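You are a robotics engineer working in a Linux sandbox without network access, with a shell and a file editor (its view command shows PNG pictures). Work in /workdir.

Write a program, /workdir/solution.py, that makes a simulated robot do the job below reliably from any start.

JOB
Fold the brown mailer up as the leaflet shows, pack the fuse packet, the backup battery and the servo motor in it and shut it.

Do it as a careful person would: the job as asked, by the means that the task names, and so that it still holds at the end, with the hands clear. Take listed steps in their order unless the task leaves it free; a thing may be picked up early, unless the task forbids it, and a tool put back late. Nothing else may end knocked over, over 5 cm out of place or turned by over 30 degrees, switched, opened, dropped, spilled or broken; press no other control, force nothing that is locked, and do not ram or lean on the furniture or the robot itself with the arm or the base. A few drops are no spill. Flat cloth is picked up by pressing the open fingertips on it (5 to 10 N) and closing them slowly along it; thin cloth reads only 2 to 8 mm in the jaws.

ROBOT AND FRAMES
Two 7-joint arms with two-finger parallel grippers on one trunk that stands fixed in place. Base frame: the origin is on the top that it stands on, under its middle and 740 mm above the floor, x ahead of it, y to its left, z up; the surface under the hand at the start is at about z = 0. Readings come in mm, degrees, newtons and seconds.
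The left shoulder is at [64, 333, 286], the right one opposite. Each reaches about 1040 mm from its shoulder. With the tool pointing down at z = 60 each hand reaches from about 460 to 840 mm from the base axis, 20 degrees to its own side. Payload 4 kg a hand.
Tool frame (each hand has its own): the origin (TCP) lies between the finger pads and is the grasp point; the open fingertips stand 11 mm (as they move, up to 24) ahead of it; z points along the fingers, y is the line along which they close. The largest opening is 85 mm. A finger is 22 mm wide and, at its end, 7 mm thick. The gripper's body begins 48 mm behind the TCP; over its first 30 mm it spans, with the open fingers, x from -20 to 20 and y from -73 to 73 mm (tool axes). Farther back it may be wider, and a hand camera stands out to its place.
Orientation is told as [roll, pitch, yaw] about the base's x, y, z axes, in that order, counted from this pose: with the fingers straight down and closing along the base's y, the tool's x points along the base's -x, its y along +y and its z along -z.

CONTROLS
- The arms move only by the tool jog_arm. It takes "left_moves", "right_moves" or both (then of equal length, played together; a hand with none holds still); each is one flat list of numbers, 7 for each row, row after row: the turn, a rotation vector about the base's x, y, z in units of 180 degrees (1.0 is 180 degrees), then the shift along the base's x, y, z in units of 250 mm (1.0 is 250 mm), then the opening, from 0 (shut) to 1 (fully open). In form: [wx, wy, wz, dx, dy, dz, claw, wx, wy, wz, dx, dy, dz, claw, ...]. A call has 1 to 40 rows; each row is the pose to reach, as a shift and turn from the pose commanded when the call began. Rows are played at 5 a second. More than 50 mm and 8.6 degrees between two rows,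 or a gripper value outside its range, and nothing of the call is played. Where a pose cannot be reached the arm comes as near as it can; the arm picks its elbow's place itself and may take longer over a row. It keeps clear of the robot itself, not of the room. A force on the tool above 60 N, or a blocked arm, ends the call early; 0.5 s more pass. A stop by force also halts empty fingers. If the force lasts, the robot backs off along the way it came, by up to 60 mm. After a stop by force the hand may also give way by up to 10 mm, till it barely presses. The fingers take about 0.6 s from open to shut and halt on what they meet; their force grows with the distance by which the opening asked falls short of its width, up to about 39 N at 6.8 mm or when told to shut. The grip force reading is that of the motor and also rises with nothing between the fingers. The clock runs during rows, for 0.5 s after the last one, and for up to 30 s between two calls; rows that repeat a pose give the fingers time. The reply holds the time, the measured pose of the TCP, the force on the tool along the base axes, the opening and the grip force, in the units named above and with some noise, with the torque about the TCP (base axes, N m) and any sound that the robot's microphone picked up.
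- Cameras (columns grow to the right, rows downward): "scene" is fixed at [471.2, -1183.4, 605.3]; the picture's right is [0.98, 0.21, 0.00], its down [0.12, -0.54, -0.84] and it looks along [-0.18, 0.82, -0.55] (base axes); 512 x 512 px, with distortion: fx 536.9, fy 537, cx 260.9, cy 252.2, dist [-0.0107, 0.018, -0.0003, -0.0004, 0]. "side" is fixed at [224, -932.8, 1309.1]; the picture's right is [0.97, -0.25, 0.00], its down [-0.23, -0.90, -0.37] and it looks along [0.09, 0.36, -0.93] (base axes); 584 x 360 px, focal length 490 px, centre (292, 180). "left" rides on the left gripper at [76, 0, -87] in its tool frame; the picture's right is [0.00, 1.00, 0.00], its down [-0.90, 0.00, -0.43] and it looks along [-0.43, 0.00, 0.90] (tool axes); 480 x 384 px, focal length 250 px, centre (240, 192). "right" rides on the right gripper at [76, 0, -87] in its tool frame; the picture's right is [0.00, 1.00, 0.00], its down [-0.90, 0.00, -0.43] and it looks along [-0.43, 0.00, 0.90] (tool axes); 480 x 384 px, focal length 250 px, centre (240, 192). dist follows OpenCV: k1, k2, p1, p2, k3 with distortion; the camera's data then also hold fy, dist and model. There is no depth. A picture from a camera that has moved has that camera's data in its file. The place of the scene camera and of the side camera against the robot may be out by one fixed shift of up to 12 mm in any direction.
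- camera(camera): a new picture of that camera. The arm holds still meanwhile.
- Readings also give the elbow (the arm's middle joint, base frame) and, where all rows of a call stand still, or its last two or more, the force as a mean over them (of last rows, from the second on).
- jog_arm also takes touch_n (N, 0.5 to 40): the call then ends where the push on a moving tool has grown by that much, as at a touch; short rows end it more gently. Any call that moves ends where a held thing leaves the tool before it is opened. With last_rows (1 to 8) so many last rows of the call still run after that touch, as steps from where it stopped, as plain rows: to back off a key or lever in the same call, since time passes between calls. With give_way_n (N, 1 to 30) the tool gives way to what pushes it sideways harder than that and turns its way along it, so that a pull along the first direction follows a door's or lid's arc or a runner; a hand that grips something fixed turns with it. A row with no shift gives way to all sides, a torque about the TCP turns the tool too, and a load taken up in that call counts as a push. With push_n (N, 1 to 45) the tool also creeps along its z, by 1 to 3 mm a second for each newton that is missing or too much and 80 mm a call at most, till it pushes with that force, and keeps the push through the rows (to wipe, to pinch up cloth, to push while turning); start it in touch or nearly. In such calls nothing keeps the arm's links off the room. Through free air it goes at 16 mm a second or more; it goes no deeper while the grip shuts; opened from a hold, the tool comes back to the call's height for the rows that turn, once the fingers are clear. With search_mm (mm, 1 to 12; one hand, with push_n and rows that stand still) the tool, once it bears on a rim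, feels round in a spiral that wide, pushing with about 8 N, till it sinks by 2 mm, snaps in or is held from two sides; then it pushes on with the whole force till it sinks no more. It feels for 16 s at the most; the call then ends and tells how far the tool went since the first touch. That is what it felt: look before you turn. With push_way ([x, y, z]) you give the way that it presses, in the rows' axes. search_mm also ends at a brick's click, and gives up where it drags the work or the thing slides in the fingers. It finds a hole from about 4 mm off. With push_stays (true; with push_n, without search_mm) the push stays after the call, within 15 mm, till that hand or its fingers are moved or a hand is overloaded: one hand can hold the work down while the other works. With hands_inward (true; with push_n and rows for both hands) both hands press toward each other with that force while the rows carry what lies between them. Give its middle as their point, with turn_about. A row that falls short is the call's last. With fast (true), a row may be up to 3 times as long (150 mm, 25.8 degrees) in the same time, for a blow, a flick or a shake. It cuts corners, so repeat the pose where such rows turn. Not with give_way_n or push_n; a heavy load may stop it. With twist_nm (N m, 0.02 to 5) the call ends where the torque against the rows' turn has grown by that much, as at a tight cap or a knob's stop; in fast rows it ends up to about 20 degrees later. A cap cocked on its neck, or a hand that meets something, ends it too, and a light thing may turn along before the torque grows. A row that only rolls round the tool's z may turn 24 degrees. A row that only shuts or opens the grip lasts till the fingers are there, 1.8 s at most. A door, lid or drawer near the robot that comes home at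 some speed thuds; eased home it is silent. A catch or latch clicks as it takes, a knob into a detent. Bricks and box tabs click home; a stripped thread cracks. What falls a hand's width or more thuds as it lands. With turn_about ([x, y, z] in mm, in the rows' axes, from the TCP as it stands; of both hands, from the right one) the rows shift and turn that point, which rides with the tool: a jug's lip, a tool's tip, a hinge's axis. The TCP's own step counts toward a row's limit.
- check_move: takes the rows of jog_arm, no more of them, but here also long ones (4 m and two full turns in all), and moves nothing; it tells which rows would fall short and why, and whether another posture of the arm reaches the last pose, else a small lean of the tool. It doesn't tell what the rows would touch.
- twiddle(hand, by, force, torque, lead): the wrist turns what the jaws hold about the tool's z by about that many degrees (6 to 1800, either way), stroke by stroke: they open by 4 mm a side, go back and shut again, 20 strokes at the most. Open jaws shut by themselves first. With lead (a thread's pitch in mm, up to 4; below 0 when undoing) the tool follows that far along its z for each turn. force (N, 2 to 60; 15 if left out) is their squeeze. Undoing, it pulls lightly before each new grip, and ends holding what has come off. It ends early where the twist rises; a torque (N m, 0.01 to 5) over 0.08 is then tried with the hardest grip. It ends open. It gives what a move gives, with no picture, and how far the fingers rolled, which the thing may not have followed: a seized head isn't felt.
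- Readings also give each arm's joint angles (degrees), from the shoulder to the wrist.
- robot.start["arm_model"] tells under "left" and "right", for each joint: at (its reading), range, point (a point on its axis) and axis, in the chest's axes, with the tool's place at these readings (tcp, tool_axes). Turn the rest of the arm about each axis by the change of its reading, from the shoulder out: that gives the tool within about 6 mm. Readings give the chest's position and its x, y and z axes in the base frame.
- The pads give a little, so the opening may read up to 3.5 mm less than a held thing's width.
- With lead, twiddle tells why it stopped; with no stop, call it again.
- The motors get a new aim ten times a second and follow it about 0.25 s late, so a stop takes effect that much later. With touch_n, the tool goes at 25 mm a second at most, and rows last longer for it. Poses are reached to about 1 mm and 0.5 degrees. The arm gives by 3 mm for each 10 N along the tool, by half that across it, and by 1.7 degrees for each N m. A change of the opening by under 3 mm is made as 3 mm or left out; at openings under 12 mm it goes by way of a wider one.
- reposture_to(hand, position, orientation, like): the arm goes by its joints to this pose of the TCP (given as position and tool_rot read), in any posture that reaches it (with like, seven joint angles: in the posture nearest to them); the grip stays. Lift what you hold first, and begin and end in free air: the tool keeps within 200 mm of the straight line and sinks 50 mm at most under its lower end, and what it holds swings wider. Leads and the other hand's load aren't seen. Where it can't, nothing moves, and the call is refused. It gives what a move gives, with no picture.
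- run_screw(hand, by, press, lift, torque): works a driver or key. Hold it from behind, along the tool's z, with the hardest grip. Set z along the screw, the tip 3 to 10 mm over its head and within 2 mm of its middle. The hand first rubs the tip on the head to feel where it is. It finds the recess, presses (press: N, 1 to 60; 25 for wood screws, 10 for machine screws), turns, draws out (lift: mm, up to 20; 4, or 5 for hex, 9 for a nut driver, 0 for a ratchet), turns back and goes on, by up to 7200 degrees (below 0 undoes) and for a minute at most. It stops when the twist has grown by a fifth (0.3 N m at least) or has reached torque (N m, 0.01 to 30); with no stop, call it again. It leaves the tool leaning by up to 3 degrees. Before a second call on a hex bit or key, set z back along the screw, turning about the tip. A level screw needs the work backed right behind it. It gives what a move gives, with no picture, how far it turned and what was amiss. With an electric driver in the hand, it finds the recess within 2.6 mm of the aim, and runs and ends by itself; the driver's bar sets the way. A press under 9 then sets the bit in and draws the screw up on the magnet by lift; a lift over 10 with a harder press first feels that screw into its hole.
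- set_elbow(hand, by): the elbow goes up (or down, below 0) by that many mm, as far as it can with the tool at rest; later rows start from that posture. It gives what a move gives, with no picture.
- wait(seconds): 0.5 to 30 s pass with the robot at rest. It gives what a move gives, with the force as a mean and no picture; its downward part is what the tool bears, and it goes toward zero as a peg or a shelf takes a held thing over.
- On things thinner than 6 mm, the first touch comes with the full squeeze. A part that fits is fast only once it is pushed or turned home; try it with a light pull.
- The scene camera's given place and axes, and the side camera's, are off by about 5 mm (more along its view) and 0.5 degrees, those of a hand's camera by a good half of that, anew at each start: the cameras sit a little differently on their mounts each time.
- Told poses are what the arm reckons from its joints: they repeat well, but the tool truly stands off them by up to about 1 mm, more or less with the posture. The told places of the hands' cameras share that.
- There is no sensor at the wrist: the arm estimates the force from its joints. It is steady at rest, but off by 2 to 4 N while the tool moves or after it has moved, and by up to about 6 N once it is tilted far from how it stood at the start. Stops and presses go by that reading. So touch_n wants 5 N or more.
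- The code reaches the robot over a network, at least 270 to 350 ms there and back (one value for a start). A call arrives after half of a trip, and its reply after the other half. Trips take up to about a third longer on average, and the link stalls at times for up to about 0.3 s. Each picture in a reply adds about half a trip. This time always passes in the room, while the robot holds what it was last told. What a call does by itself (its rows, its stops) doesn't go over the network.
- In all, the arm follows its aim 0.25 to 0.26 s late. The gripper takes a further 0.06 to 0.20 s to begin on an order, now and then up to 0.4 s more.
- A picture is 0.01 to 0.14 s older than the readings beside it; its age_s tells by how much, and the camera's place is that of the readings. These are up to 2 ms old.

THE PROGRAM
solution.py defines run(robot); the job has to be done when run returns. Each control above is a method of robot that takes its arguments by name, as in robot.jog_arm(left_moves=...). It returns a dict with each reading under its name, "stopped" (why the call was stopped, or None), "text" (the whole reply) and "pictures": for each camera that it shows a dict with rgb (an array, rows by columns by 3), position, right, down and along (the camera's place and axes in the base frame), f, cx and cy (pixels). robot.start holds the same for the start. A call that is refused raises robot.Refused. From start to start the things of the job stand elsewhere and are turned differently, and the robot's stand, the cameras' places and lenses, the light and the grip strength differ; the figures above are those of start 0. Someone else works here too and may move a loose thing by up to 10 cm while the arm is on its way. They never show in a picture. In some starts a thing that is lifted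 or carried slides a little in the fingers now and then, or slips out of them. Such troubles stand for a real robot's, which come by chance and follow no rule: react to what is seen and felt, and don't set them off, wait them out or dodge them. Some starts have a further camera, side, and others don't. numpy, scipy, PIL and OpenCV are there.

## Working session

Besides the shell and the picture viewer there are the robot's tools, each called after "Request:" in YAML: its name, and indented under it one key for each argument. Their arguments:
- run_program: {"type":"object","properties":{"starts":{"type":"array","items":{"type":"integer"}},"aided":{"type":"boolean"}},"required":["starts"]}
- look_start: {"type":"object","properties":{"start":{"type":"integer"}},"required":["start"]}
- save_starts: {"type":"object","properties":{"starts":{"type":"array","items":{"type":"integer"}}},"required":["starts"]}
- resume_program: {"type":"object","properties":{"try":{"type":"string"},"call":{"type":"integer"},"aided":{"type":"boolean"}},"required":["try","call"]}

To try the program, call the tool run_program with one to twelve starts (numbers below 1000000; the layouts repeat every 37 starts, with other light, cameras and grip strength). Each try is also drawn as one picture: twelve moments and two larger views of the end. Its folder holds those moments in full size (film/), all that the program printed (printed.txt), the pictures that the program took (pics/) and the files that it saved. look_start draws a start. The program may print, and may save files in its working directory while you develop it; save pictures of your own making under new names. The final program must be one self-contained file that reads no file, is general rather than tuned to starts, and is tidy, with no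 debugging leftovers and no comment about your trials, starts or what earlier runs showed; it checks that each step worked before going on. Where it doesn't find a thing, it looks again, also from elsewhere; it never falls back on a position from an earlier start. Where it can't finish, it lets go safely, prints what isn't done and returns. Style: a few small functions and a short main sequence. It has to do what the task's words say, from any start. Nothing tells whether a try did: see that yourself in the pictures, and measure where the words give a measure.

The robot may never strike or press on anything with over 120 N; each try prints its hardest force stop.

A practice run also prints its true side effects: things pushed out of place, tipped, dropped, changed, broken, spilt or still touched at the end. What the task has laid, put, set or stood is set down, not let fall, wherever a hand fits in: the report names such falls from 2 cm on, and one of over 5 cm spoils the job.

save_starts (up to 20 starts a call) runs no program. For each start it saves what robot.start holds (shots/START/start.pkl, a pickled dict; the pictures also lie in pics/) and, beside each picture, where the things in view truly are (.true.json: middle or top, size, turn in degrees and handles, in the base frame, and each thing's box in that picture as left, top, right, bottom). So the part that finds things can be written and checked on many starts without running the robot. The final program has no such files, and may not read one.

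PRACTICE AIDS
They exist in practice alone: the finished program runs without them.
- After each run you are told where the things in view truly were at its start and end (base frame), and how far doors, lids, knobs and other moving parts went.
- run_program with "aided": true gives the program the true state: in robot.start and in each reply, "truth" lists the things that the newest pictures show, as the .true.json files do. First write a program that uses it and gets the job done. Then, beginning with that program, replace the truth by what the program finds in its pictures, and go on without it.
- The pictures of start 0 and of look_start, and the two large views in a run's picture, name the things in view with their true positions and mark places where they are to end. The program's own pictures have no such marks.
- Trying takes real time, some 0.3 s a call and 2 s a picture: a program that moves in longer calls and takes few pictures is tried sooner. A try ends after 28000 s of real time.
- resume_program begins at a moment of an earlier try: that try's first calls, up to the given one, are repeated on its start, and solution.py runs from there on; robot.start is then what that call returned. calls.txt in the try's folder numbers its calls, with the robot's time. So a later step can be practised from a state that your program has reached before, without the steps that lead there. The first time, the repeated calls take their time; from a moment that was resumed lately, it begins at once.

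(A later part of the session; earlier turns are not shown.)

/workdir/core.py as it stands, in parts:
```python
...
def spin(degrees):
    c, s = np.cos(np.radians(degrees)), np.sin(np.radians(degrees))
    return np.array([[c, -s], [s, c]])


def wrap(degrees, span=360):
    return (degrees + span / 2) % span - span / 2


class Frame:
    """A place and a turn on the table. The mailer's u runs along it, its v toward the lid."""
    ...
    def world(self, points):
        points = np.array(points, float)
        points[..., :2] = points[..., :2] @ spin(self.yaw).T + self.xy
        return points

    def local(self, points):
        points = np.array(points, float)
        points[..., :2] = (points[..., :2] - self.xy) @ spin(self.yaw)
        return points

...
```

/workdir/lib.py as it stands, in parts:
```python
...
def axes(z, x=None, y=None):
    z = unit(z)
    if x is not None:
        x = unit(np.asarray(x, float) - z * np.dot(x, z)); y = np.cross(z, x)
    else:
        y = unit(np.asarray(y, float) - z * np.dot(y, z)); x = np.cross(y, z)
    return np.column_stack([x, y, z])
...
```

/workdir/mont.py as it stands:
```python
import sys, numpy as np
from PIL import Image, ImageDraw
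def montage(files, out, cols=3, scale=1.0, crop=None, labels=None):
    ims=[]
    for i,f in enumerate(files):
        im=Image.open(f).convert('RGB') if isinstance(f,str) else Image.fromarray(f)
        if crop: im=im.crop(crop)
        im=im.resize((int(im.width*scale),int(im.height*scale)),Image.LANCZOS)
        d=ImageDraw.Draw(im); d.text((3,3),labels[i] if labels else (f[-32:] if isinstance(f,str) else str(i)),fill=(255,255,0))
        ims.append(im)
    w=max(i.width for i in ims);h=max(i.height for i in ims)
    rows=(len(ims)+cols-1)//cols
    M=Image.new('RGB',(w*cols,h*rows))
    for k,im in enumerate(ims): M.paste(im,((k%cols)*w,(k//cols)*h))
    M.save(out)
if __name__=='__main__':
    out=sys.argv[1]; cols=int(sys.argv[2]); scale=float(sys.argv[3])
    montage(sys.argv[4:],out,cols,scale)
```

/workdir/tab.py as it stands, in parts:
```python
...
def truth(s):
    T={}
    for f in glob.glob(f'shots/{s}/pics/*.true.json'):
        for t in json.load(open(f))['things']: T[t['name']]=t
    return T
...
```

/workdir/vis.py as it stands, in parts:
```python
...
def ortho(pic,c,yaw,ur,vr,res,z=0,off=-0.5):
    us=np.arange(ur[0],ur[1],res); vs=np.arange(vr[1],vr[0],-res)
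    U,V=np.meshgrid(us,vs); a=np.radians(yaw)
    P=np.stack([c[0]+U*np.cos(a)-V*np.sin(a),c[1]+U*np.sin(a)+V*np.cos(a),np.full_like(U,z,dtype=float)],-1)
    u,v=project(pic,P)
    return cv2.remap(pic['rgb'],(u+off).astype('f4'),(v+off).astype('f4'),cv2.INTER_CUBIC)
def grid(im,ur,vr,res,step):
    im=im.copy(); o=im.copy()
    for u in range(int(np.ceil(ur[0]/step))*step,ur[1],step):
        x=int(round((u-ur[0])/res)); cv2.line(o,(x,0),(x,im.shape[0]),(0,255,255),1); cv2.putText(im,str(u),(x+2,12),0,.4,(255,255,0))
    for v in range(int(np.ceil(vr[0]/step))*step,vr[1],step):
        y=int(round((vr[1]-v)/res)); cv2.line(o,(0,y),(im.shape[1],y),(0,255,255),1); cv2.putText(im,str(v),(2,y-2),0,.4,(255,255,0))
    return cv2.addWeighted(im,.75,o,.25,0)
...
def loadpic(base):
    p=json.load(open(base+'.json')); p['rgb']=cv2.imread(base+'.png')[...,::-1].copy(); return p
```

Request:
run_program:
  starts: [23,31,35,8]
  aided: true

```text
start 23: the program ran to its end; ended at 72 s after 27 calls; force stops 0; side effects: none; picture: runs/052_start23/film.png
truly, at the start (base frame, mm): brown mailer middle [223.0, -398.0, 2.0], turned -44.0 degrees; fuse packet middle [377.0, -708.0, 9.0], turned 135.0 degrees; brown mailer inside top [226.0, -395.0, 3.0], turned -44.0 degrees; backup battery middle [550.0, -539.0, 9.0], turned 103.0 degrees; servo motor middle [444.0, -617.0, 9.0], turned 150.0 degrees; leaflet middle [597.0, -165.0, 133.0], turned -52.0 degrees; brown mailer right inner wall middle [366.0, -537.0, 2.0], turned to 0.0 degrees (shut 90.0, open 0.0); brown mailer right wall top middle [341.0, -513.0, 2.0], turned to 0.0 degrees (shut 90.0, open 0.0); brown mailer right outer wall middle [316.0, -489.0, 2.0], turned to -0.0 degrees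 (shut 90.0, open 0.0); brown mailer right back ear middle [371.0, -419.0, 2.0], turned to 0.0 degrees (shut 90.0, open 0.0); brown mailer right front ear middle [248.0, -545.0, 2.0], turned to -0.0 degrees (shut 90.0, open 0.0); brown mailer right lid wing middle [426.0, -348.0, 2.0], turned to 0.0 degrees (shut 90.0, open 0.0); brown mailer tuck flap middle [405.0, -212.0, 2.0], turned to -0.0 degrees (shut 90.0, open 0.0); brown mailer back wall middle [286.0, -334.0, 2.0], turned to -0.0 degrees (shut 90.0, open 0.0); brown mailer front wall middle [161.0, -461.0, 2.0], turned to 0.0 degrees (shut 90.0, open 0.0); brown mailer lid middle [346.0, -272.0, 2.0], turned to -0.0 degrees (shut 90.0, open 0.0)
truly, at the end (base frame, mm): brown mailer middle [275.0, -386.0, 2.0], turned -43.0 degrees; fuse packet middle [377.0, -708.0, 9.0], turned 135.0 degrees; brown mailer inside top [278.0, -383.0, 3.0], turned -43.0 degrees; backup battery middle [550.0, -539.0, 9.0], turned 103.0 degrees; servo motor middle [444.0, -617.0, 9.0], turned 150.0 degrees; brown mailer left back ear middle [247.0, -240.0, 2.0], turned to 0.1 degrees (shut 90.0, open 0.0); brown mailer left lid wing middle [315.0, -182.0, 2.0], turned to 0.2 degrees (shut 90.0, open 0.0); brown mailer right front ear middle [307.0, -529.0, 19.0], turned to 0.1 degrees (shut 90.0, open 0.0); pink cloth middle [146.0, -24.0, 17.0], its own corners [[87.0, -79.0, 1.0], [165.0, -61.0, 1.0], [229.0, 74.0, 1.0], [116.0, 59.0, 6.0]], 26% lying open; brown mailer left inner wall middle [130.0, -250.0, 2.0], turned to -0.1 degrees (shut 90.0, open 0.0); brown mailer left wall top middle [155.0, -274.0, 2.0], turned to -0.1 degrees (shut 90.0, open 0.0); brown mailer front wall middle [218.0, -447.0, 19.0], turned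 to 34.6 degrees (shut 90.0, open 0.0); brown mailer left outer wall middle [180.0, -298.0, 2.0], turned to 0.2 degrees (shut 90.0, open 0.0); brown mailer right outer wall middle [370.0, -475.0, 2.0], turned to 0.2 degrees (shut 90.0, open 0.0); brown mailer right wall top middle [396.0, -499.0, 2.0], turned to 0.0 degrees (shut 90.0, open 0.0); brown mailer right inner wall middle [421.0, -522.0, 2.0], turned to 0.0 degrees (shut 90.0, open 0.0)
truly, parts that move: brown mailer right inner wall turns from 90 (shut) to 0 (open) degrees: 0 at the start, 0 to 0 on the way, 0 at the end; brown mailer right wall top turns from 90 (shut) to 0 (open) degrees: 0 at the start, 0 to 0 on the way, 0 at the end; brown mailer right outer wall turns from 90 (shut) to 0 (open) degrees: -0 at the start, -0 to 0.4 on the way, 0.2 at the end; brown mailer right back ear turns from 90 (shut) to 0 (open) degrees: 0 at the start, 0 to 0.3 on the way, 0.3 at the end; brown mailer right front ear turns from 90 (shut) to 0 (open) degrees: -0 at the start, -0 to 0.1 on the way, 0.1 at the end; brown mailer right lid wing turns from 90 (shut) to 0 (open) degrees: 0 at the start, 0 to 0 on the way, 0 at the end; brown mailer tuck flap turns from 90 (shut) to 0 (open) degrees: -0 at the start, -0 to -0 on the way, 0 at the end; brown mailer back wall turns from 90 (shut) to 0 (open) degrees: -0 at the start, -0 to 0.1 on the way, 0 at the end
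   #7 set_elbow ['right hand out of reach, approached as far as the arm can: row 1']
J3 17.8 17.8 1.6000000000000014
edge t29 [226, -399, 2] -43.0  | r [  74 -117    0] F[  1 -17   2]
lift t33 [226, -399, 2] -43.0 front=14 | r [ 69 -95  44] F[-1  1  0]
over t40 [237, -377, 2] -27.0 front=77 LFE=-15 | r [ 73 -24  32] F[ 2 -7  4]
dwell t50 [237, -377, 2] -27.0 front=77 LFE=-15
free t53 [239, -380, 2] -25.0 front=44 | r [ 70 -83  96] F[ 1  0 -1]
     resync left [ 1.   3.1  1.  -1.4 -0.7  0.4  0.   0.   0. ]
left away t57 [238, -379, 2] -25.0 front=44
D t61 [238, -379, 2] -25.0 front=44
pinched t65 [277, -377, 4] -45.0 tilt 3 front=35 | r [ 75 -58  38] F[0 1 0]
slid t67 [273, -388, 2] -44.0 front=34 | r [ 75 -58  38] F[-3  1  0]
at P1 t71 [275, -386, 2] -43.0 front=35

start 31: the program ran to its end; ended at 73 s after 27 calls; force stops 0; side effects: none; picture: runs/052_start31/film.png
truly, at the start (base frame, mm): brown mailer middle [228.0, -396.0, 2.0], turned -50.0 degrees; fuse packet middle [515.0, -485.0, 9.0], turned 38.0 degrees; brown mailer inside top [231.0, -393.0, 3.0], turned -50.0 degrees; backup battery middle [493.0, -602.0, 9.0], turned 4.0 degrees; servo motor middle [406.0, -673.0, 9.0], turned -52.0 degrees; leaflet middle [587.0, -135.0, 133.0], turned -47.0 degrees; brown mailer left lid wing middle [294.0, -197.0, 2.0], turned to 0.0 degrees (shut 90.0, open 0.0); brown mailer tuck flap middle [428.0, -229.0, 2.0], turned to -0.0 degrees (shut 90.0, open 0.0); pink cloth middle [146.0, -24.0, 17.0], its own corners [[87.0, -79.0, 1.0], [165.0, -61.0, 1.0], [229.0, 74.0, 1.0], [116.0, 59.0, 6.0]], 26% lying open; brown mailer right wall top middle [334.0, -522.0, 2.0], turned to 0.0 degrees (shut 90.0, open 0.0); brown mailer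 right inner wall middle [356.0, -548.0, 2.0], turned to 0.0 degrees (shut 90.0, open 0.0); brown mailer right outer wall middle [312.0, -495.0, 2.0], turned to -0.0 degrees (shut 90.0, open 0.0); brown mailer right back ear middle [373.0, -432.0, 2.0], turned to 0.0 degrees (shut 90.0, open 0.0); brown mailer lid middle [364.0, -282.0, 2.0], turned to -0.0 degrees (shut 90.0, open 0.0); brown mailer left back ear middle [219.0, -247.0, 2.0], turned to 0.0 degrees (shut 90.0, open 0.0); brown mailer right front ear middle [238.0, -544.0, 2.0], turned to -0.0 degrees (shut 90.0, open 0.0)
truly, at the end (base frame, mm): brown mailer middle [242.0, -366.0, 2.0], turned -34.0 degrees; fuse packet middle [515.0, -485.0, 9.0], turned 38.0 degrees; brown mailer inside top [245.0, -362.0, 3.0], turned -34.0 degrees; backup battery middle [493.0, -602.0, 9.0], turned 4.0 degrees; servo motor middle [406.0, -673.0, 9.0], turned -52.0 degrees; brown mailer left lid wing middle [251.0, -157.0, 2.0], turned to 0.2 degrees (shut 90.0, open 0.0); brown mailer left back ear middle [192.0, -225.0, 2.0], turned to 0.4 degrees (shut 90.0, open 0.0); brown mailer right front ear middle [293.0, -505.0, 10.0], turned to 0.0 degrees (shut 90.0, open 0.0); pink cloth middle [146.0, -24.0, 17.0], its own corners [[87.0, -79.0, 1.0], [165.0, -61.0, 1.0], [229.0, 74.0, 1.0], [116.0, 59.0, 6.0]], 26% lying open; brown mailer lid middle [342.0, -220.0, 2.0], turned to -0.0 degrees (shut 90.0, open 0.0); brown mailer back wall middle [293.0, -292.0, 2.0], turned to 0.0 degrees (shut 90.0, open 0.0); brown mailer left outer wall middle [135.0, -293.0, 2.0], turned to 0.1 degrees (shut 90.0, open 0.0); brown mailer tuck flap middle [389.0, -150.0, 2.0], turned to -0.0 degrees (shut 90.0, open 0.0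); brown mailer right outer wall middle [350.0, -439.0, 2.0], turned to 0.2 degrees (shut 90.0, open 0.0); brown mailer left wall top middle [106.0, -273.0, 2.0], turned to -0.1 degrees (shut 90.0, open 0.0); brown mailer front wall middle [193.0, -438.0, 10.0], turned to 16.5 degrees (shut 90.0, open 0.0)
truly, parts that move: brown mailer left lid wing turns from 90 (shut) to 0 (open) degrees: 0 at the start, 0 to 0.2 on the way, 0.2 at the end; brown mailer tuck flap turns from 90 (shut) to 0 (open) degrees: -0 at the start, -0 to -0 on the way, -0 at the end; brown mailer right wall top turns from 90 (shut) to 0 (open) degrees: 0 at the start, 0 to 0 on the way, -0 at the end; brown mailer right inner wall turns from 90 (shut) to 0 (open) degrees: 0 at the start, 0 to 0 on the way, -0 at the end; brown mailer right outer wall turns from 90 (shut) to 0 (open) degrees: -0 at the start, -0 to 0.2 on the way, 0.2 at the end; brown mailer right back ear turns from 90 (shut) to 0 (open) degrees: 0 at the start, 0 to 0.3 on the way, 0.3 at the end; brown mailer lid turns from 90 (shut) to 0 (open) degrees: -0 at the start, -0.1 to -0 on the way, -0 at the end; brown mailer left back ear turns from 90 (shut) to 0 (open) degrees: 0 at the start, 0 to 0.4 on the way, 0.4 at the end
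   #7 set_elbow ['right hand out of reach, approached as far as the arm can: row 1']
J3 17.3 17.3 1.9000000000000004
edge t30 [231, -396, 2] -49.0  | r [  74 -117    1] F[  1 -18   2]
lift t34 [231, -396, 2] -49.0 front=10 | r [ 70 -94  44] F[ 0 -1  0]
over t41 [244, -366, 2] -34.0 front=16 | r [ 69 -21  31] F[-1 -1  0]
dwell t52 [244, -367, 2] -34.0 front=16
free t54 [244, -367, 2] -34.0 front=16 | r [ 70 -83  95] F[-1  2 -1]
     resync left [ 1.1  1.7  4.3 -1.3 -1.1  0.2  0.   0.   0. ]
left away t59 [242, -366, 2] -34.0 front=16
D t62 [242, -366, 2] -34.0 front=16
pinched t66 [242, -366, 2] -34.0 front=16 | r [ 75 -58  38] F[ 0 -2 -1]
slid t68 [242, -366, 2] -34.0 front=16 | r [ 75 -58  38] F[ 1 -1  0]
at P1 t72 [242, -366, 2] -34.0 front=16

start 35: the program ran to its end; ended at 79 s after 27 calls; force stops 0; side effects: sp servo on the floor; picture: runs/052_start35/film.png
truly, at the start (base frame, mm): brown mailer middle [311.0, -368.0, 2.0], turned 79.0 degrees; fuse packet middle [536.0, -481.0, 9.0], turned -110.0 degrees; brown mailer inside top [307.0, -368.0, 3.0], turned 79.0 degrees; backup battery middle [640.0, -520.0, 9.0], turned 40.0 degrees; servo motor middle [411.0, -607.0, 9.0], turned -174.0 degrees; leaflet middle [618.0, -188.0, 133.0], turned -49.0 degrees; brown mailer left front ear middle [373.0, -504.0, 2.0], turned to -0.0 degrees (shut 90.0, open 0.0); model arm hand middle [820.0, -681.0, 270.0], turned to -0.0 degrees (shut -15.0, open 90.0); model arm forearm middle [820.0, -670.0, 213.0], turned to -0.0 degrees (shut -15.0, open 95.0); brown mailer front wall middle [398.0, -386.0, 2.0], turned to 0.0 degrees (shut 90.0, open 0.0); brown mailer left wall top middle [279.0, -530.0, 2.0], turned to 0.0 degrees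 (shut 90.0, open 0.0); brown mailer left inner wall middle [272.0, -564.0, 2.0], turned to 0.0 degrees (shut 90.0, open 0.0); brown mailer left outer wall middle [286.0, -496.0, 2.0], turned to -0.0 degrees (shut 90.0, open 0.0); model arm upper link middle [820.0, -660.0, 129.0], turned to -0.0 degrees (shut -15.0, open 55.0); brown mailer right inner wall middle [350.0, -173.0, 2.0], turned to 0.0 degrees (shut 90.0, open 0.0); brown mailer right wall top middle [343.0, -207.0, 2.0], turned to 0.0 degrees (shut 90.0, open 0.0)
truly, at the end (base frame, mm): brown mailer middle [264.0, -447.0, 2.0], turned -70.0 degrees; fuse packet middle [536.0, -481.0, 9.0], turned -110.0 degrees; brown mailer inside top [268.0, -445.0, 3.0], turned -70.0 degrees; backup battery middle [640.0, -520.0, 9.0], turned 40.0 degrees; servo motor middle [302.0, -805.0, -731.0], turned 22.0 degrees; brown mailer left inner wall middle [196.0, -260.0, 2.0], turned to -0.0 degrees (shut 90.0, open 0.0); brown mailer right front ear middle [248.0, -581.0, 32.0], turned to -0.7 degrees (shut 90.0, open 0.0); brown mailer front wall middle [207.0, -467.0, 33.0], turned to 84.0 degrees (shut 90.0, open 0.0); pink cloth middle [146.0, -24.0, 17.0], its own corners [[87.0, -79.0, 1.0], [165.0, -61.0, 1.0], [229.0, 74.0, 1.0], [116.0, 59.0, 6.0]], 26% lying open; brown mailer left wall top middle [208.0, -292.0, 2.0], turned to -0.0 degrees (shut 90.0, open 0.0); brown mailer right outer wall middle [309.0, -569.0, 2.0], turned to 0.7 degrees (shut 90.0, open 0.0); brown mailer left outer wall middle [220.0, -325.0, 2.0], turned to 0.1 degrees (shut 90.0, open 0.0); brown mailer left back ear middle [305.0, -303.0, 2.0], turned to 0.1 degrees (shut 90.0, open 0.0); brown mailer right wall top middle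 [321.0, -601.0, 2.0], turned to 0.7 degrees (shut 90.0, open 0.0); brown mailer right back ear middle [388.0, -530.0, 2.0], turned to 1.3 degrees (shut 90.0, open 0.0); brown mailer back wall middle [348.0, -416.0, 2.0], turned to -0.0 degrees (shut 90.0, open 0.0)
truly, parts that move: brown mailer left front ear turns from 90 (shut) to 0 (open) degrees: -0 at the start, -13.6 to -0 on the way, -0.7 at the end; model arm hand turns from -15 (shut) to 90 (open) degrees: -0 at the start, -0 to -0 on the way, -0 at the end; model arm forearm turns from -15 (shut) to 95 (open) degrees: -0 at the start, -0 to -0 on the way, -0 at the end; brown mailer front wall turns from 90 (shut) to 0 (open) degrees: 0 at the start, 0 to 141.5 on the way, 84 at the end; brown mailer left wall top turns from 90 (shut) to 0 (open) degrees: 0 at the start, 0 to 0 on the way, -0 at the end; brown mailer left inner wall turns from 90 (shut) to 0 (open) degrees: 0 at the start, 0 to 0 on the way, -0 at the end; brown mailer left outer wall turns from 90 (shut) to 0 (open) degrees: -0 at the start, -0 to 0.1 on the way, 0.1 at the end; model arm upper link turns from -15 (shut) to 55 (open) degrees: -0 at the start, -0 to -0 on the way, -0 at the end
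   #7 set_elbow ['right hand out of reach, approached as far as the arm can: row 1']
J3 1.7 1.6 1.799999999999999
edge t32 [311, -370, 2] 78.0 front=3 | r [ -72 -120    4] F[ -3 -17   0]
lift t36 [311, -370, 2] 78.0 front=50 | r [-72 -97  49] F[ -4 -12   6]
     resync right [-5.8  1.1 -2.8  0.5 -0.3 -0.2  0.   0.   0. ]
over t42 [311, -370, 2] 78.0 front=140 LFE=-9 RFE=-9 | r [-68 -22  33] F[-1 -6  8]
dwell t53 [311, -371, 2] 78.0 front=142 LFE=-14 RFE=-14
free t56 [311, -371, 2] 78.0 front=84 | r [-69 -77  93] F[-2 -1  0]
     resync left [-0.2  0.3  3.7 -1.8 -0.   0.5  0.   0.   0. ]
left away t61 [311, -370, 2] 78.0 front=84
     resync right [-4.1  2.4 -3.   0.5  0.9  0.3  0.   0.   0. ]
D t64 [311, -370, 2] 78.0 front=84
pinched t68 [310, -369, 2] 79.0 front=90 | r [ 75 -57  38] F[-1 -1  0] gap 2.8
slid t74 [264, -447, 7] -70.0 tilt 3 front=90 RBE=2 ROW=3 | r [ 77 -57  40] F[2 1 2] gap 3.2
   #24 jog_arm ['heard: thud']
at P1 t79 [264, -447, 2] -70.0 front=84

start 8: the program ran to its end; ended at 72 s after 27 calls; force stops 0; side effects: none; picture: runs/052_start8/film.png
truly, at the start (base frame, mm): brown mailer middle [239.0, -465.0, 2.0], turned -50.0 degrees; fuse packet middle [456.0, -642.0, 9.0], turned -134.0 degrees; brown mailer inside top [242.0, -462.0, 3.0], turned -50.0 degrees; backup battery middle [614.0, -422.0, 9.0], turned 25.0 degrees; servo motor middle [533.0, -494.0, 9.0], turned -96.0 degrees; brown mailer right lid wing middle [445.0, -437.0, 2.0], turned to 0.0 degrees (shut 90.0, open 0.0); brown mailer right back ear middle [383.0, -502.0, 2.0], turned to 0.0 degrees (shut 90.0, open 0.0); brown mailer lid middle [375.0, -352.0, 2.0], turned to -0.0 degrees (shut 90.0, open 0.0); brown mailer back wall middle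 [307.0, -408.0, 2.0], turned to -0.0 degrees (shut 90.0, open 0.0); brown mailer tuck flap middle [439.0, -299.0, 2.0], turned to -0.0 degrees (shut 90.0, open 0.0); brown mailer right outer wall middle [322.0, -565.0, 2.0], turned to -0.0 degrees (shut 90.0, open 0.0); brown mailer right wall top middle [344.0, -592.0, 2.0], turned to 0.0 degrees (shut 90.0, open 0.0); brown mailer right inner wall middle [366.0, -618.0, 2.0], turned to 0.0 degrees (shut 90.0, open 0.0); pink cloth middle [146.0, -24.0, 17.0], its own corners [[87.0, -79.0, 1.0], [165.0, -61.0, 1.0], [229.0, 74.0, 1.0], [116.0, 59.0, 6.0]], 26% lying open; brown mailer left lid wing middle [305.0, -267.0, 2.0], turned to 0.0 degrees (shut 90.0, open 0.0); leaflet middle [640.0, -208.0, 133.0], turned -42.0 degrees
truly, at the end (base frame, mm): brown mailer middle [266.0, -452.0, 2.0], turned -70.0 degrees; fuse packet middle [456.0, -642.0, 9.0], turned -134.0 degrees; brown mailer inside top [269.0, -450.0, 3.0], turned -70.0 degrees; backup battery middle [614.0, -422.0, 9.0], turned 25.0 degrees; servo motor middle [533.0, -494.0, 9.0], turned -96.0 degrees; brown mailer left inner wall middle [197.0, -264.0, 2.0], turned to 0.0 degrees (shut 90.0, open 0.0); brown mailer front wall middle [208.0, -473.0, 33.0], turned to 82.7 degrees (shut 90.0, open 0.0); brown mailer right front ear middle [249.0, -586.0, 31.0], turned to -0.8 degrees (shut 90.0, open 0.0); pink cloth middle [146.0, -24.0, 17.0], its own corners [[87.0, -79.0, 1.0], [165.0, -61.0, 1.0], [229.0, 74.0, 1.0], [116.0, 59.0, 6.0]], 26% lying open; brown mailer left wall top middle [209.0, -297.0, 2.0], turned to 0.0 degrees (shut 90.0, open 0.0); brown mailer right outer wall middle [310.0, -574.0, 2.0], turned to 0.4 degrees (shut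 90.0, open 0.0); brown mailer left back ear middle [307.0, -308.0, 2.0], turned to 0.1 degrees (shut 90.0, open 0.0); brown mailer left outer wall middle [221.0, -329.0, 2.0], turned to -0.0 degrees (shut 90.0, open 0.0); brown mailer back wall middle [349.0, -421.0, 2.0], turned to 0.1 degrees (shut 90.0, open 0.0); brown mailer right wall top middle [322.0, -606.0, 2.0], turned to 0.2 degrees (shut 90.0, open 0.0); brown mailer right back ear middle [389.0, -535.0, 2.0], turned to 1.2 degrees (shut 90.0, open 0.0)
truly, parts that move: brown mailer right lid wing turns from 90 (shut) to 0 (open) degrees: 0 at the start, 0 to 0.1 on the way, 0 at the end; brown mailer right back ear turns from 90 (shut) to 0 (open) degrees: 0 at the start, 0 to 2.3 on the way, 1.2 at the end; brown mailer lid turns from 90 (shut) to 0 (open) degrees: -0 at the start, -0 to -0 on the way, -0 at the end; brown mailer back wall turns from 90 (shut) to 0 (open) degrees: -0 at the start, -0 to 0.3 on the way, 0.1 at the end; brown mailer tuck flap turns from 90 (shut) to 0 (open) degrees: -0 at the start, -0 to -0 on the way, -0 at the end; brown mailer right outer wall turns from 90 (shut) to 0 (open) degrees: -0 at the start, -0 to 2.6 on the way, 0.4 at the end; brown mailer right wall top turns from 90 (shut) to 0 (open) degrees: 0 at the start, 0 to 0.2 on the way, 0.2 at the end; brown mailer right inner wall turns from 90 (shut) to 0 (open) degrees: 0 at the start, 0 to 0 on the way, 0 at the end
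   #7 set_elbow ['right hand out of reach, approached as far as the arm can: row 1']
J3 34.7 34.7 1.5999999999999996
edge t30 [242, -466, 2] -49.0  | r [  74 -118   -6] F[  3 -17   0]
lift t34 [242, -466, 2] -49.0 front=47 | r [  73 -100   40] F[  2 -12   6]
     resync right [ 1.8  7.2 -2.2 -0.  -1.1  0.2  0.   0.   0. ]
over t40 [242, -466, 2] -49.0 front=138 LFE=-6 RFE=-6 | r [ 71 -22  34] F[-1 -6  6]
dwell t50 [242, -467, 2] -49.0 front=139 LFE=-9 RFE=-9
free t53 [242, -467, 2] -49.0 front=83 | r [ 71 -82  95] F[-1  2 -1]
     resync left [ 0.4  2.3 -0.3 -1.4 -1.1  0.2  0.   0.   0. ]
left away t58 [241, -466, 2] -49.0 front=83
     resync right [ 1.4 -0.  -0.7 -0.1 -0.1  0.4  0.   0.   0. ]
D t62 [241, -466, 2] -49.0 front=83
pinched t66 [242, -467, 2] -50.0 front=90 | r [ 75 -57  38] F[0 1 1] gap 2.8
slid t67 [266, -452, 6] -70.0 tilt 3 front=90 RBE=2 ROW=3 | r [ 76 -58  39] F[0 1 3] gap 3.2
at P1 t71 [266, -452, 2] -70.0 front=83
```

```bash
cd /workdir && python3 - <<'EOF'
import pickle, numpy as np, vis
from mont import montage
ims=[];L=[]
for s in (23,35):
    for t in 'ABC':
        d=pickle.load(open(f'runs/052_start{s}/{t}.pkl','rb')); ims.append(d['pic']['rgb']); L.append(f'{s}{t}')
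print({k:v for k,v in d['pic'].items() if k!='rgb'})
montage(ims,'v/m.png',3,.9,labels=L)
EOF
```

```text
{'position': array([ 343.6, -449.9,  456.3]), 'right': array([-0.7043,  0.7099, -0.0037]), 'down': array([0.6969, 0.6924, 0.1867]), 'along': array([ 0.1351,  0.1289, -0.9824]), 'f': 250.5, 'cx': 240.0, 'cy': 192.0, 'age_s': 0.118}
```

View /workdir/v/m.png

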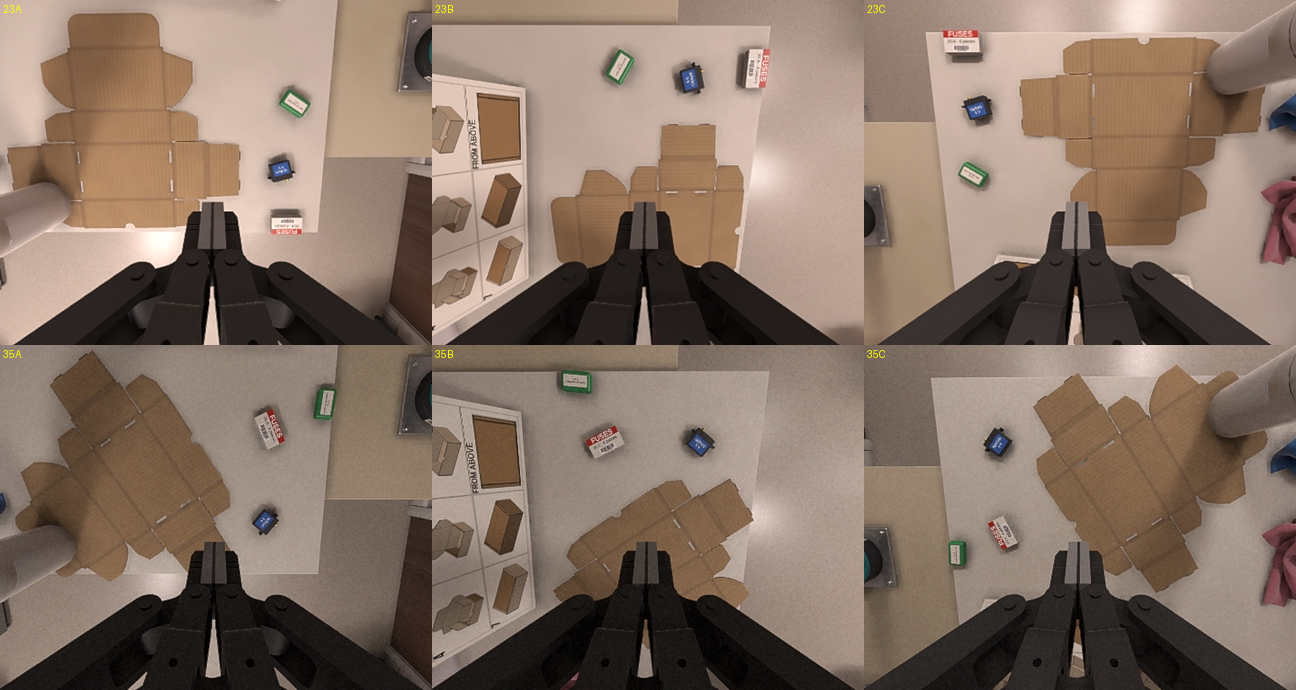

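```bash
cd /workdir && python3 - <<'EOF'
import pickle, numpy as np, vis
from mont import montage
ims=[];L=[]
for s in (23,31,35,8):
    for t in 'B':
        d=pickle.load(open(f'runs/052_start{s}/{t}.pkl','rb')); o=vis.ortho(d['pic'],(0,0),-45,(560,940),(-320,320),1.25); ims.append(vis.grid(o,(560,940),(-320,320),1.25,50)); L.append('')
montage(ims,'v/m.png',4,1,labels=L)
EOF
```

```text
(no output)
```

View /workdir/v/m.png

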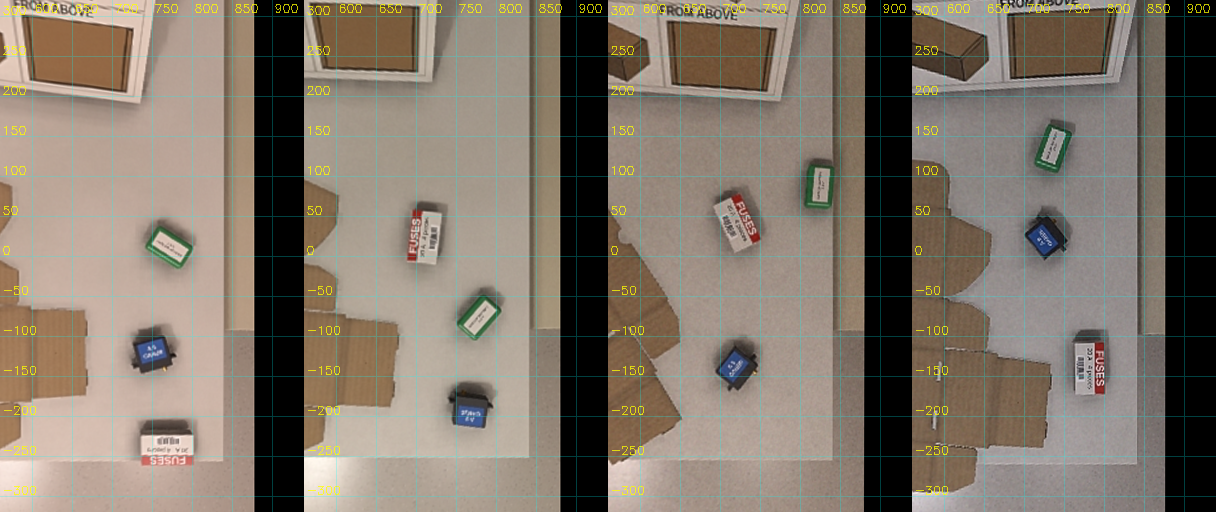

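```bash
cd /workdir && ls runs/044_start33/pics runs/046_start33/pics runs/049_start33/pics 2>/dev/null | grep png | tr '\n' ' '; python3 - <<'EOF'
import glob, numpy as np, vis, tab
from mont import montage
fs=sorted(glob.glob('runs/04[4-9]_start33/pics/*right.png')); print(fs)
T=tab.truth(33); ims=[]
p=vis.loadpic([f for f in fs if '046' in f or '044' in f][-1][:-4])
for n in ('fuse packet','backup battery','servo motor'):
    t=T[n]; o=vis.ortho(p,t['centre'],t['yaw'],(-45,45),(-40,40),.25,z=17); ims.append(vis.grid(o,(-45,45),(-40,40),.25,10))
print(p['position'])
montage(ims,'v/m.png',3,1,labels=['']*3)
EOF
```

```text
108_scene.png 131_right.png 132_scene.png 134_right.png 161_right.png 178_scene.png ['runs/044_start33/pics/131_right.png', 'runs/044_start33/pics/134_right.png', 'runs/049_start33/pics/161_right.png']
[543.8, -701.2, 207.0]
```

View /workdir/v/m.png

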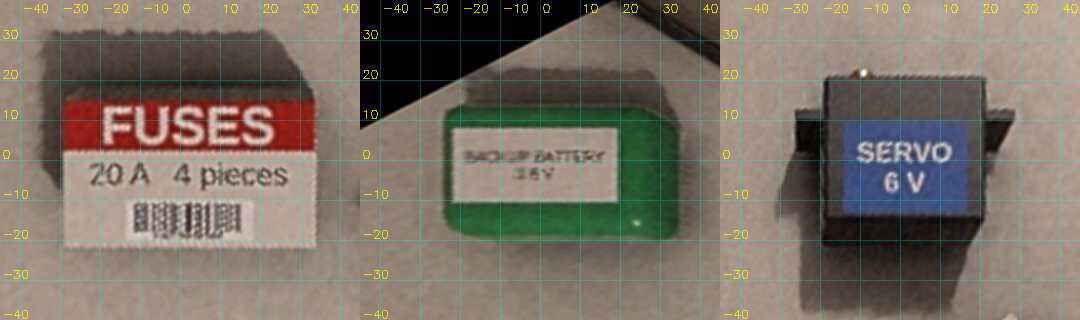

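```bash
cd /workdir && cat > sight.py <<'EOF'


# ---------------------------------------------------------------- the mailer's shape

SIDES = {-1: 'left', 1: 'right'}


def cut_out():
    """Each panel of the flat mailer: the panel it hangs on, the way it points from its crease,
    and its outline, which begins on that crease."""
    def whole(*half):
        return [*half, *[(-u, v) for u, v in half[::-1]]]

    panels = {'base': (None, (0, 1), whole((98, -57.5), (98, 57.5))),
              'front': ('base', (0, -1), whole((95, -57.5), (95, -119.5))),
              'back': ('base', (0, 1), whole((95, 57.5), (95, 120.5))),
              'lid': ('back', (0, 1), whole((87, 120.5), (87, 232))),
              'tuck': ('lid', (0, 1), whole((83, 232), (83, 268), (78, 281), (65, 287)))}
    ear = np.array([(95, 60), (148, 60), (148, 100), (123, 115), (95, 117)])
    for side, name in SIDES.items():
        for part, parent, outline in (
                ('front ear', 'front', ear * [1, -1]), ('back ear', 'back', ear),
                ('wing', 'lid', [(87, 122), (107, 131), (122, 144), (134, 160), (141, 173), (141, 204), (87, 223)]),
                ('wall', 'base', [(98, -57.5), (161.3, -57.5), (161.3, 57.5), (98, 57.5)]),
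                ('rim', name + ' wall', [(161.3, -57.5), (168, -55), (168, 55), (161.3, 57.5)]),
                ('inner wall', name + ' rim', [(168, -55), (229, -52), (229, 52), (168, 55)])):
            panels[f'{name} {part}'] = (parent, (side, 0), np.multiply(outline, [side, 1]))
    return {name: (parent, np.cross([*way, 0], [0, 0, 1]), np.c_[outline, np.full(len(outline), 1.5)])
            for name, (parent, way, outline) in panels.items()}


PANELS = cut_out()


def shape(box, folds):
    """The panels' corners in the base frame, with the creases folded by so many degrees."""
    placed, corners = {None: (np.eye(3), np.zeros(3))}, []
    for name, (parent, axis, outline) in PANELS.items():
        turn, shift = placed[parent]
        fold = cv2.Rodrigues(np.radians(folds.get(name, 0.)) * axis)[0]
        turn, shift = placed[name] = turn @ fold, shift + turn @ (outline[0] - fold @ outline[0])
        corners.append(box.world(outline @ turn.T + shift))
    return corners


def edge_weights():
    """Matrices that give points along the panels' edges, and the edges' ways, from all corners."""
    count = sum(len(outline) for *_, outline in PANELS.values())
    points, ways, first = [], [], 0
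    for *_, outline in PANELS.values():
        for i in range(len(outline)):
            j = (i + 1) % len(outline)
            a, b = np.eye(count)[[first + i, first + j]]
            for t in np.linspace(0, 1, int(np.linalg.norm(outline[j] - outline[i]) // 5) + 2)[1:-1]:
                points.append(a + t * (b - a))
                ways.append(b - a)
        first += len(outline)
    return np.array(points), np.array(ways)


EDGE_POINTS, EDGE_WAYS = edge_weights()


# ---------------------------------------------------------------- seeing

OWN_FINGERS = np.array([(0, 372), (150, 278), (195, 270), (210, 212), (270, 212), (285, 270), (330, 278),
                        (480, 372), (480, 384), (0, 384)])


def ramp(x, low, high):
    return np.clip((x - low) / (high - low), 0, 1)


def sample(image, pixels):
    x, y = np.moveaxis(np.float32(pixels), -1, 0)
    return cv2.remap(np.float32(image), x, y, cv2.INTER_LINEAR)


class View:
    """A hand camera's picture, taken with shut fingers, and what in it has the colour of card."""

    def __init__(self, picture, mount):
        self.picture, self.mount = picture, mount
        rgb = cv2.GaussianBlur(np.float32(picture['rgb']), (0, 0), .6) + 2
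        self.clear = cv2.fillPoly(np.ones(rgb.shape[:2], np.float32), [OWN_FINGERS], 0)
        pixels = rgb[self.clear > 0]
        self.rgb = rgb / np.median(pixels[pixels[:, 2] > np.percentile(pixels[:, 2], 70)], axis=0)
        r, g, b = np.moveaxis(np.log(self.rgb), -1, 0)
        self.card = ramp(r - b, .15, .5) * ramp(g - b, .03, .15) * ramp(r - g, 0, .1) * ramp(r - g, .7, .5)
        self.votes = (2 * self.card - 1) * self.clear * ramp(self.rgb.max(axis=2), .2, .3)

    def pixels(self, points, mount=None):
        """Where points show. The mount's error is a turn (degrees) and a shift in the camera's axes."""
        mount, picture = self.mount if mount is None else mount, self.picture
        seen = (points - picture['position']) @ np.c_[picture['right'], picture['down'], picture['along']]
        seen = seen @ cv2.Rodrigues(np.radians(mount[:3]))[0] + mount[3:]
        return seen[..., :2] / np.maximum(seen[..., 2:], 20) * picture['f'] + [picture['cx'] - .5, picture['cy'] - .5]

    def plan(self, image, xy, half, z=0, step=1.):
        """The image as seen from straight above, round xy; rows run along y and columns along x."""
        x, y = np.meshgrid(*[middle + np.arange(-half, half + step / 2, step) for middle in xy])
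        return sample(image, self.pixels(np.dstack([x, y, np.full_like(x, z)])))

    def covered(self, corners):
        mask = np.zeros(self.card.shape, np.uint8)
        for panel in corners:
            cv2.fillPoly(mask, [np.int32(self.pixels(panel) * 16)], 1, shift=4)
        return mask

    def outline(self, corners, reach):
        """For the edge points on the mailer's outline: their numbers, outward normals, the card's edge
        nearest to them along those, and how plain that edge is."""
        points, ways = (weights @ np.vstack(corners) for weights in (EDGE_POINTS, EDGE_WAYS))
        at = self.pixels(points)
        normals = (self.pixels(points + .01 * ways) - at) @ spin(90)
        normals /= np.linalg.norm(normals, axis=1)[:, None] + 1e-9
        inside = sample(self.covered(corners), at[:, None] + [[-2.5], [2.5]] * normals[:, None]) @ [1, -1]
        normals *= np.sign(inside)[:, None]
        offsets = np.arange(-reach - 2, reach + 2.1, .5)
        rays = at[:, None] + offsets[:, None] * normals[:, None]
        card = sample(self.card, rays)
        drops = card[:, :-8] - card[:, 8:]
        best = np.argmax(drops - .01 * abs(offsets[4:-4]), axis=1)
        near = np.take_along_axis(card, best[:, None] + np.arange(9), axis=1)
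        plain = near[:, 0] - near[:, -1]
        edge = offsets[best] + np.clip((near - near[:, -1:]).sum(axis=1) / np.maximum(plain, .1) - .5, 0, 8) / 2
        keep = np.flatnonzero((abs(inside) > .9) & (sample(abs(self.votes) + 4 * self.card * (1 - self.card)
                                                           * self.clear, rays)[:, len(offsets) // 2 + 4:].min(axis=1) > .3))
        return keep, normals[keep], (at + edge[:, None] * normals)[keep], plain[keep]


def search(view, box, folds, turns):
    """The place near box, turned by one of turns, where the mailer's silhouette covers most card."""
    votes, best = view.plan(view.votes, box.xy, 520, step=4), (-np.inf, box)
    blind = View.__new__(View)
    for turn in turns:
        frame = Frame(*box.xy, box.yaw + turn)
        silhouette = np.zeros((171, 171), np.float32)
        eye = view.picture['position']
        for panel in shape(frame, folds):
            shadow = eye[:2] + (panel[:, :2] - eye[:2]) * eye[2] / (eye[2] - panel[:, 2:])
            cv2.fillPoly(silhouette, [np.int32((shadow - box.xy + 340) * 4)], 1, shift=4)
        _, score, _, at = cv2.minMaxLoc(cv2.matchTemplate(votes, silhouette, cv2.TM_CCORR))
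        best = max(best, (score, Frame(*(box.xy + np.multiply(at, 4) - 180), frame.yaw)), key=lambda x: x[0])
    return best[1]


def fit(views, box, folds, creases=(), mount=False):
    """Lays the mailer's outline on the card's edges in the views. Gives its place, its folds with the named
    creases measured, and the share of the outline that matches. With mount, the camera's seat is measured too."""
    def unpack(x):
        return Frame(*x[:3]), {**folds, **dict(zip(creases, x[9:]))}

    def misfit(x):
        points = EDGE_POINTS @ np.vstack(shape(*unpack(x)))
        return np.concatenate([((view.pixels(points[numbers], x[3:9]) - edges) * normals).sum(axis=1)
                               for view, (numbers, normals, edges, _) in zip(views, found)])

    x = start = np.r_[box.xy, box.yaw, views[0].mount, [folds.get(name, 0.) for name in creases]]
    leeway = np.r_[30, 30, 10, np.repeat([.1, 1.], 3) * (1 if mount else 1e-3), np.full(len(creases), 10)]
    for reach in (10, 6, 4, 3):
        found = [view.outline(shape(*unpack(x)), reach) for view in views]
        plain = np.concatenate([edges[3] for edges in found]) > .45
        for _ in range(4):
            errors = misfit(x)
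            slopes = np.column_stack([(misfit(x + .01 * e) - errors) * 100 for e in np.eye(len(x))])
            weighted = slopes.T * plain / (1 + (errors * 4 / reach) ** 2)
            x = x - np.linalg.solve(weighted @ slopes + np.diag(leeway ** -2.),
                                    weighted @ errors + (x - start) / leeway ** 2)
        if mount:
            views[0].mount[:] = x[3:9]
    return *unpack(x), np.sum(plain & (abs(misfit(x)) < 1.5)) / max(len(plain), 100)
EOF
cat > vt.py <<'EOF'
import pickle, time, sys
exec(open('core.py').read()); exec(open('sight.py').read())
np.set_printoptions(precision=2, suppress=True, linewidth=200)
from mont import montage
def overlay(v,box,folds,reach=3):
    im=cv2.resize(v.picture['rgb'],None,fx=2,fy=2,interpolation=cv2.INTER_CUBIC); C=shape(box,folds)
    for p in C: cv2.polylines(im,[np.int32((v.pixels(p)*2+.5)*16)],True,(0,255,255),1,cv2.LINE_AA,4)
    k,n,e,pl=v.outline(C,reach)
    for q,s in zip(e,pl): cv2.circle(im,tuple(np.int32(q*2+1)),1,(0,255,0) if s>.45 else (255,0,0),-1)
    return im
def err(box,truth):
    m=[t for t in truth if t['name']=='brown mailer']
    if not m: return None
    m=m[0]; return np.r_[Frame(*m['centre'][:2],m['yaw']).local(box.xy),wrap(box.yaw-m['yaw'])]
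def angles(truth): return {t['name'][13:]:t['now'] for t in truth if t['name'].startswith('brown mailer ') and abs(t.get('now',0))>2}
if __name__=='__main__':
    ims=[]
    for s in (23,31,35,8):
        D={t:pickle.load(open(f'runs/052_start{s}/{t}.pkl','rb')) for t in 'ABCDE'}; mount=np.zeros(6); t0=time.time()
        V={t:View(d['pic'],mount) for t,d in D.items()}
        box=search(V['A'],Frame(300,-400,0),{},range(0,360,5)); t1=time.time(); print(s,'coarse',err(box,D['A']['truth']),round(t1-t0,2))
        for t in 'ABC': b,f,q=fit([V[t]],box,{}); print('  ',t,err(b,D['A']['truth']),round(q,2))
        t1=time.time(); box,f,q=fit([V[t] for t in 'ABC'],b,{},mount=True); print('  all',err(box,D['A']['truth']),round(q,2),mount,round(time.time()-t1,2))
        for t in 'ABC': b,f,q=fit([V[t]],box,{}); print('  ',t,err(b,D['A']['truth']),round(q,2))
        for t in 'DE':
            m=[x for x in D[t]['truth'] if x['name']=='brown mailer'][0]; g=Frame(m['centre'][0]+8,m['centre'][1]-6,m['yaw']+3); A=angles(D[t]['truth'])
            b,f,q=fit([V[t]],g,{'front':A.get('front wall',0)+8},['front']); print('  ',t,err(b,D[t]['truth']),round(q,2),f,A)
        if s==8: ims=[overlay(V['C'],box,{})[:500,300:],overlay(V['E'],b,f)[:500,150:810]]
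    montage(ims,'v/m.png',2,1,labels=['']*4)
EOF
python3 vt.py
```

```text
23 coarse [-6.42 -3.42 -1.  ] 0.37
   A [-4.38 -3.63 -0.26] 0.64
   B [-4.17  0.52 -0.03] 0.73
   C [ 1.03  0.64 -0.13] 0.7
  all [-0.59 -0.54 -0.26] 0.88 [ 0.11  0.13 -0.04 -1.25  2.41 -4.62] 0.19
   A [-0.16 -0.53 -0.27] 0.81
   B [-1.22 -0.37 -0.21] 0.97
   C [-0.47 -0.71 -0.29] 0.87
   D [-1.02  1.07 -0.27] 0.95 {'front': np.float64(40.67053300965323)} {'front wall': 43.8}
   E [ 0.2   0.95 -0.22] 0.86 {'front': np.float64(30.022665594704744)} {'front wall': 34.6}
31 coarse [2.57 3.06 0.  ] 0.36
   A [ 0.43  3.07 -0.23] 0.8
   B [ 1.86  2.5  -0.01] 0.94
   C [ 4.    0.56 -0.28] 0.72
  all [ 0.64  1.5  -0.17] 0.88 [-0.18  0.08 -0.02 -0.76 -0.85  3.07] 0.2
   A [ 0.84  1.68 -0.15] 0.86
   B [-0.02  1.21 -0.02] 0.95
   C [ 1.18  1.44 -0.2 ] 0.85
   D [ 1.51  1.61 -0.3 ] 0.9 {'front': np.float64(12.023998402375211)} {'front wall': 16.5}
   E [ 0.8   1.22 -0.07] 0.9 {'front': np.float64(13.454579047725922)} {'front wall': 16.5}
35 coarse [ 0.95 -4.91  1.  ] 0.35
   A [-2.24 -2.89 -0.29] 0.79
   B [-0.18 -0.65 -0.25] 0.92
   C [ 0.9  -0.28 -0.22] 0.83
  all [ 0.07 -1.15 -0.23] 0.89 [-0.02 -0.16 -0.07 -0.08 -0.02  2.14] 0.19
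   A [-0.13 -1.2  -0.2 ] 0.87
   B [ 0.52 -1.24 -0.31] 0.95
   C [ 0.01 -1.   -0.21] 0.85
   D [-0.24  0.05 -0.11] 0.82 {'front': np.float64(81.66047683340946)} {'front wall': 84.0}
   E [-0.05  4.23 -0.06] 0.88 {'front': np.float64(81.81117565533225)} {'front wall': 84.0}
8 coarse [-0.12  1.41  0.  ] 0.35
   A [ 2.11  2.95 -0.28] 0.88
   B [ 1.11 -4.56 -0.35] 0.94
   C [-4.84 -4.97 -0.37] 0.89
  all [-1.61 -1.05 -0.32] 0.91 [-0.17 -0.21 -0.09  1.66 -1.66 -0.82] 0.19
   A [-1.24 -0.78 -0.24] 0.87
   B [-2.31 -1.18 -0.33] 0.95
   C [-1.25 -1.14 -0.33] 0.9
   D [-1.21  0.16 -0.06] 0.91 {'front': np.float64(81.41838457554516)} {'front wall': 82.6}
   E [-0.89 -0.27 -0.04] 0.91 {'front': np.float64(81.31572958478725)} {'front wall': 82.7}
```

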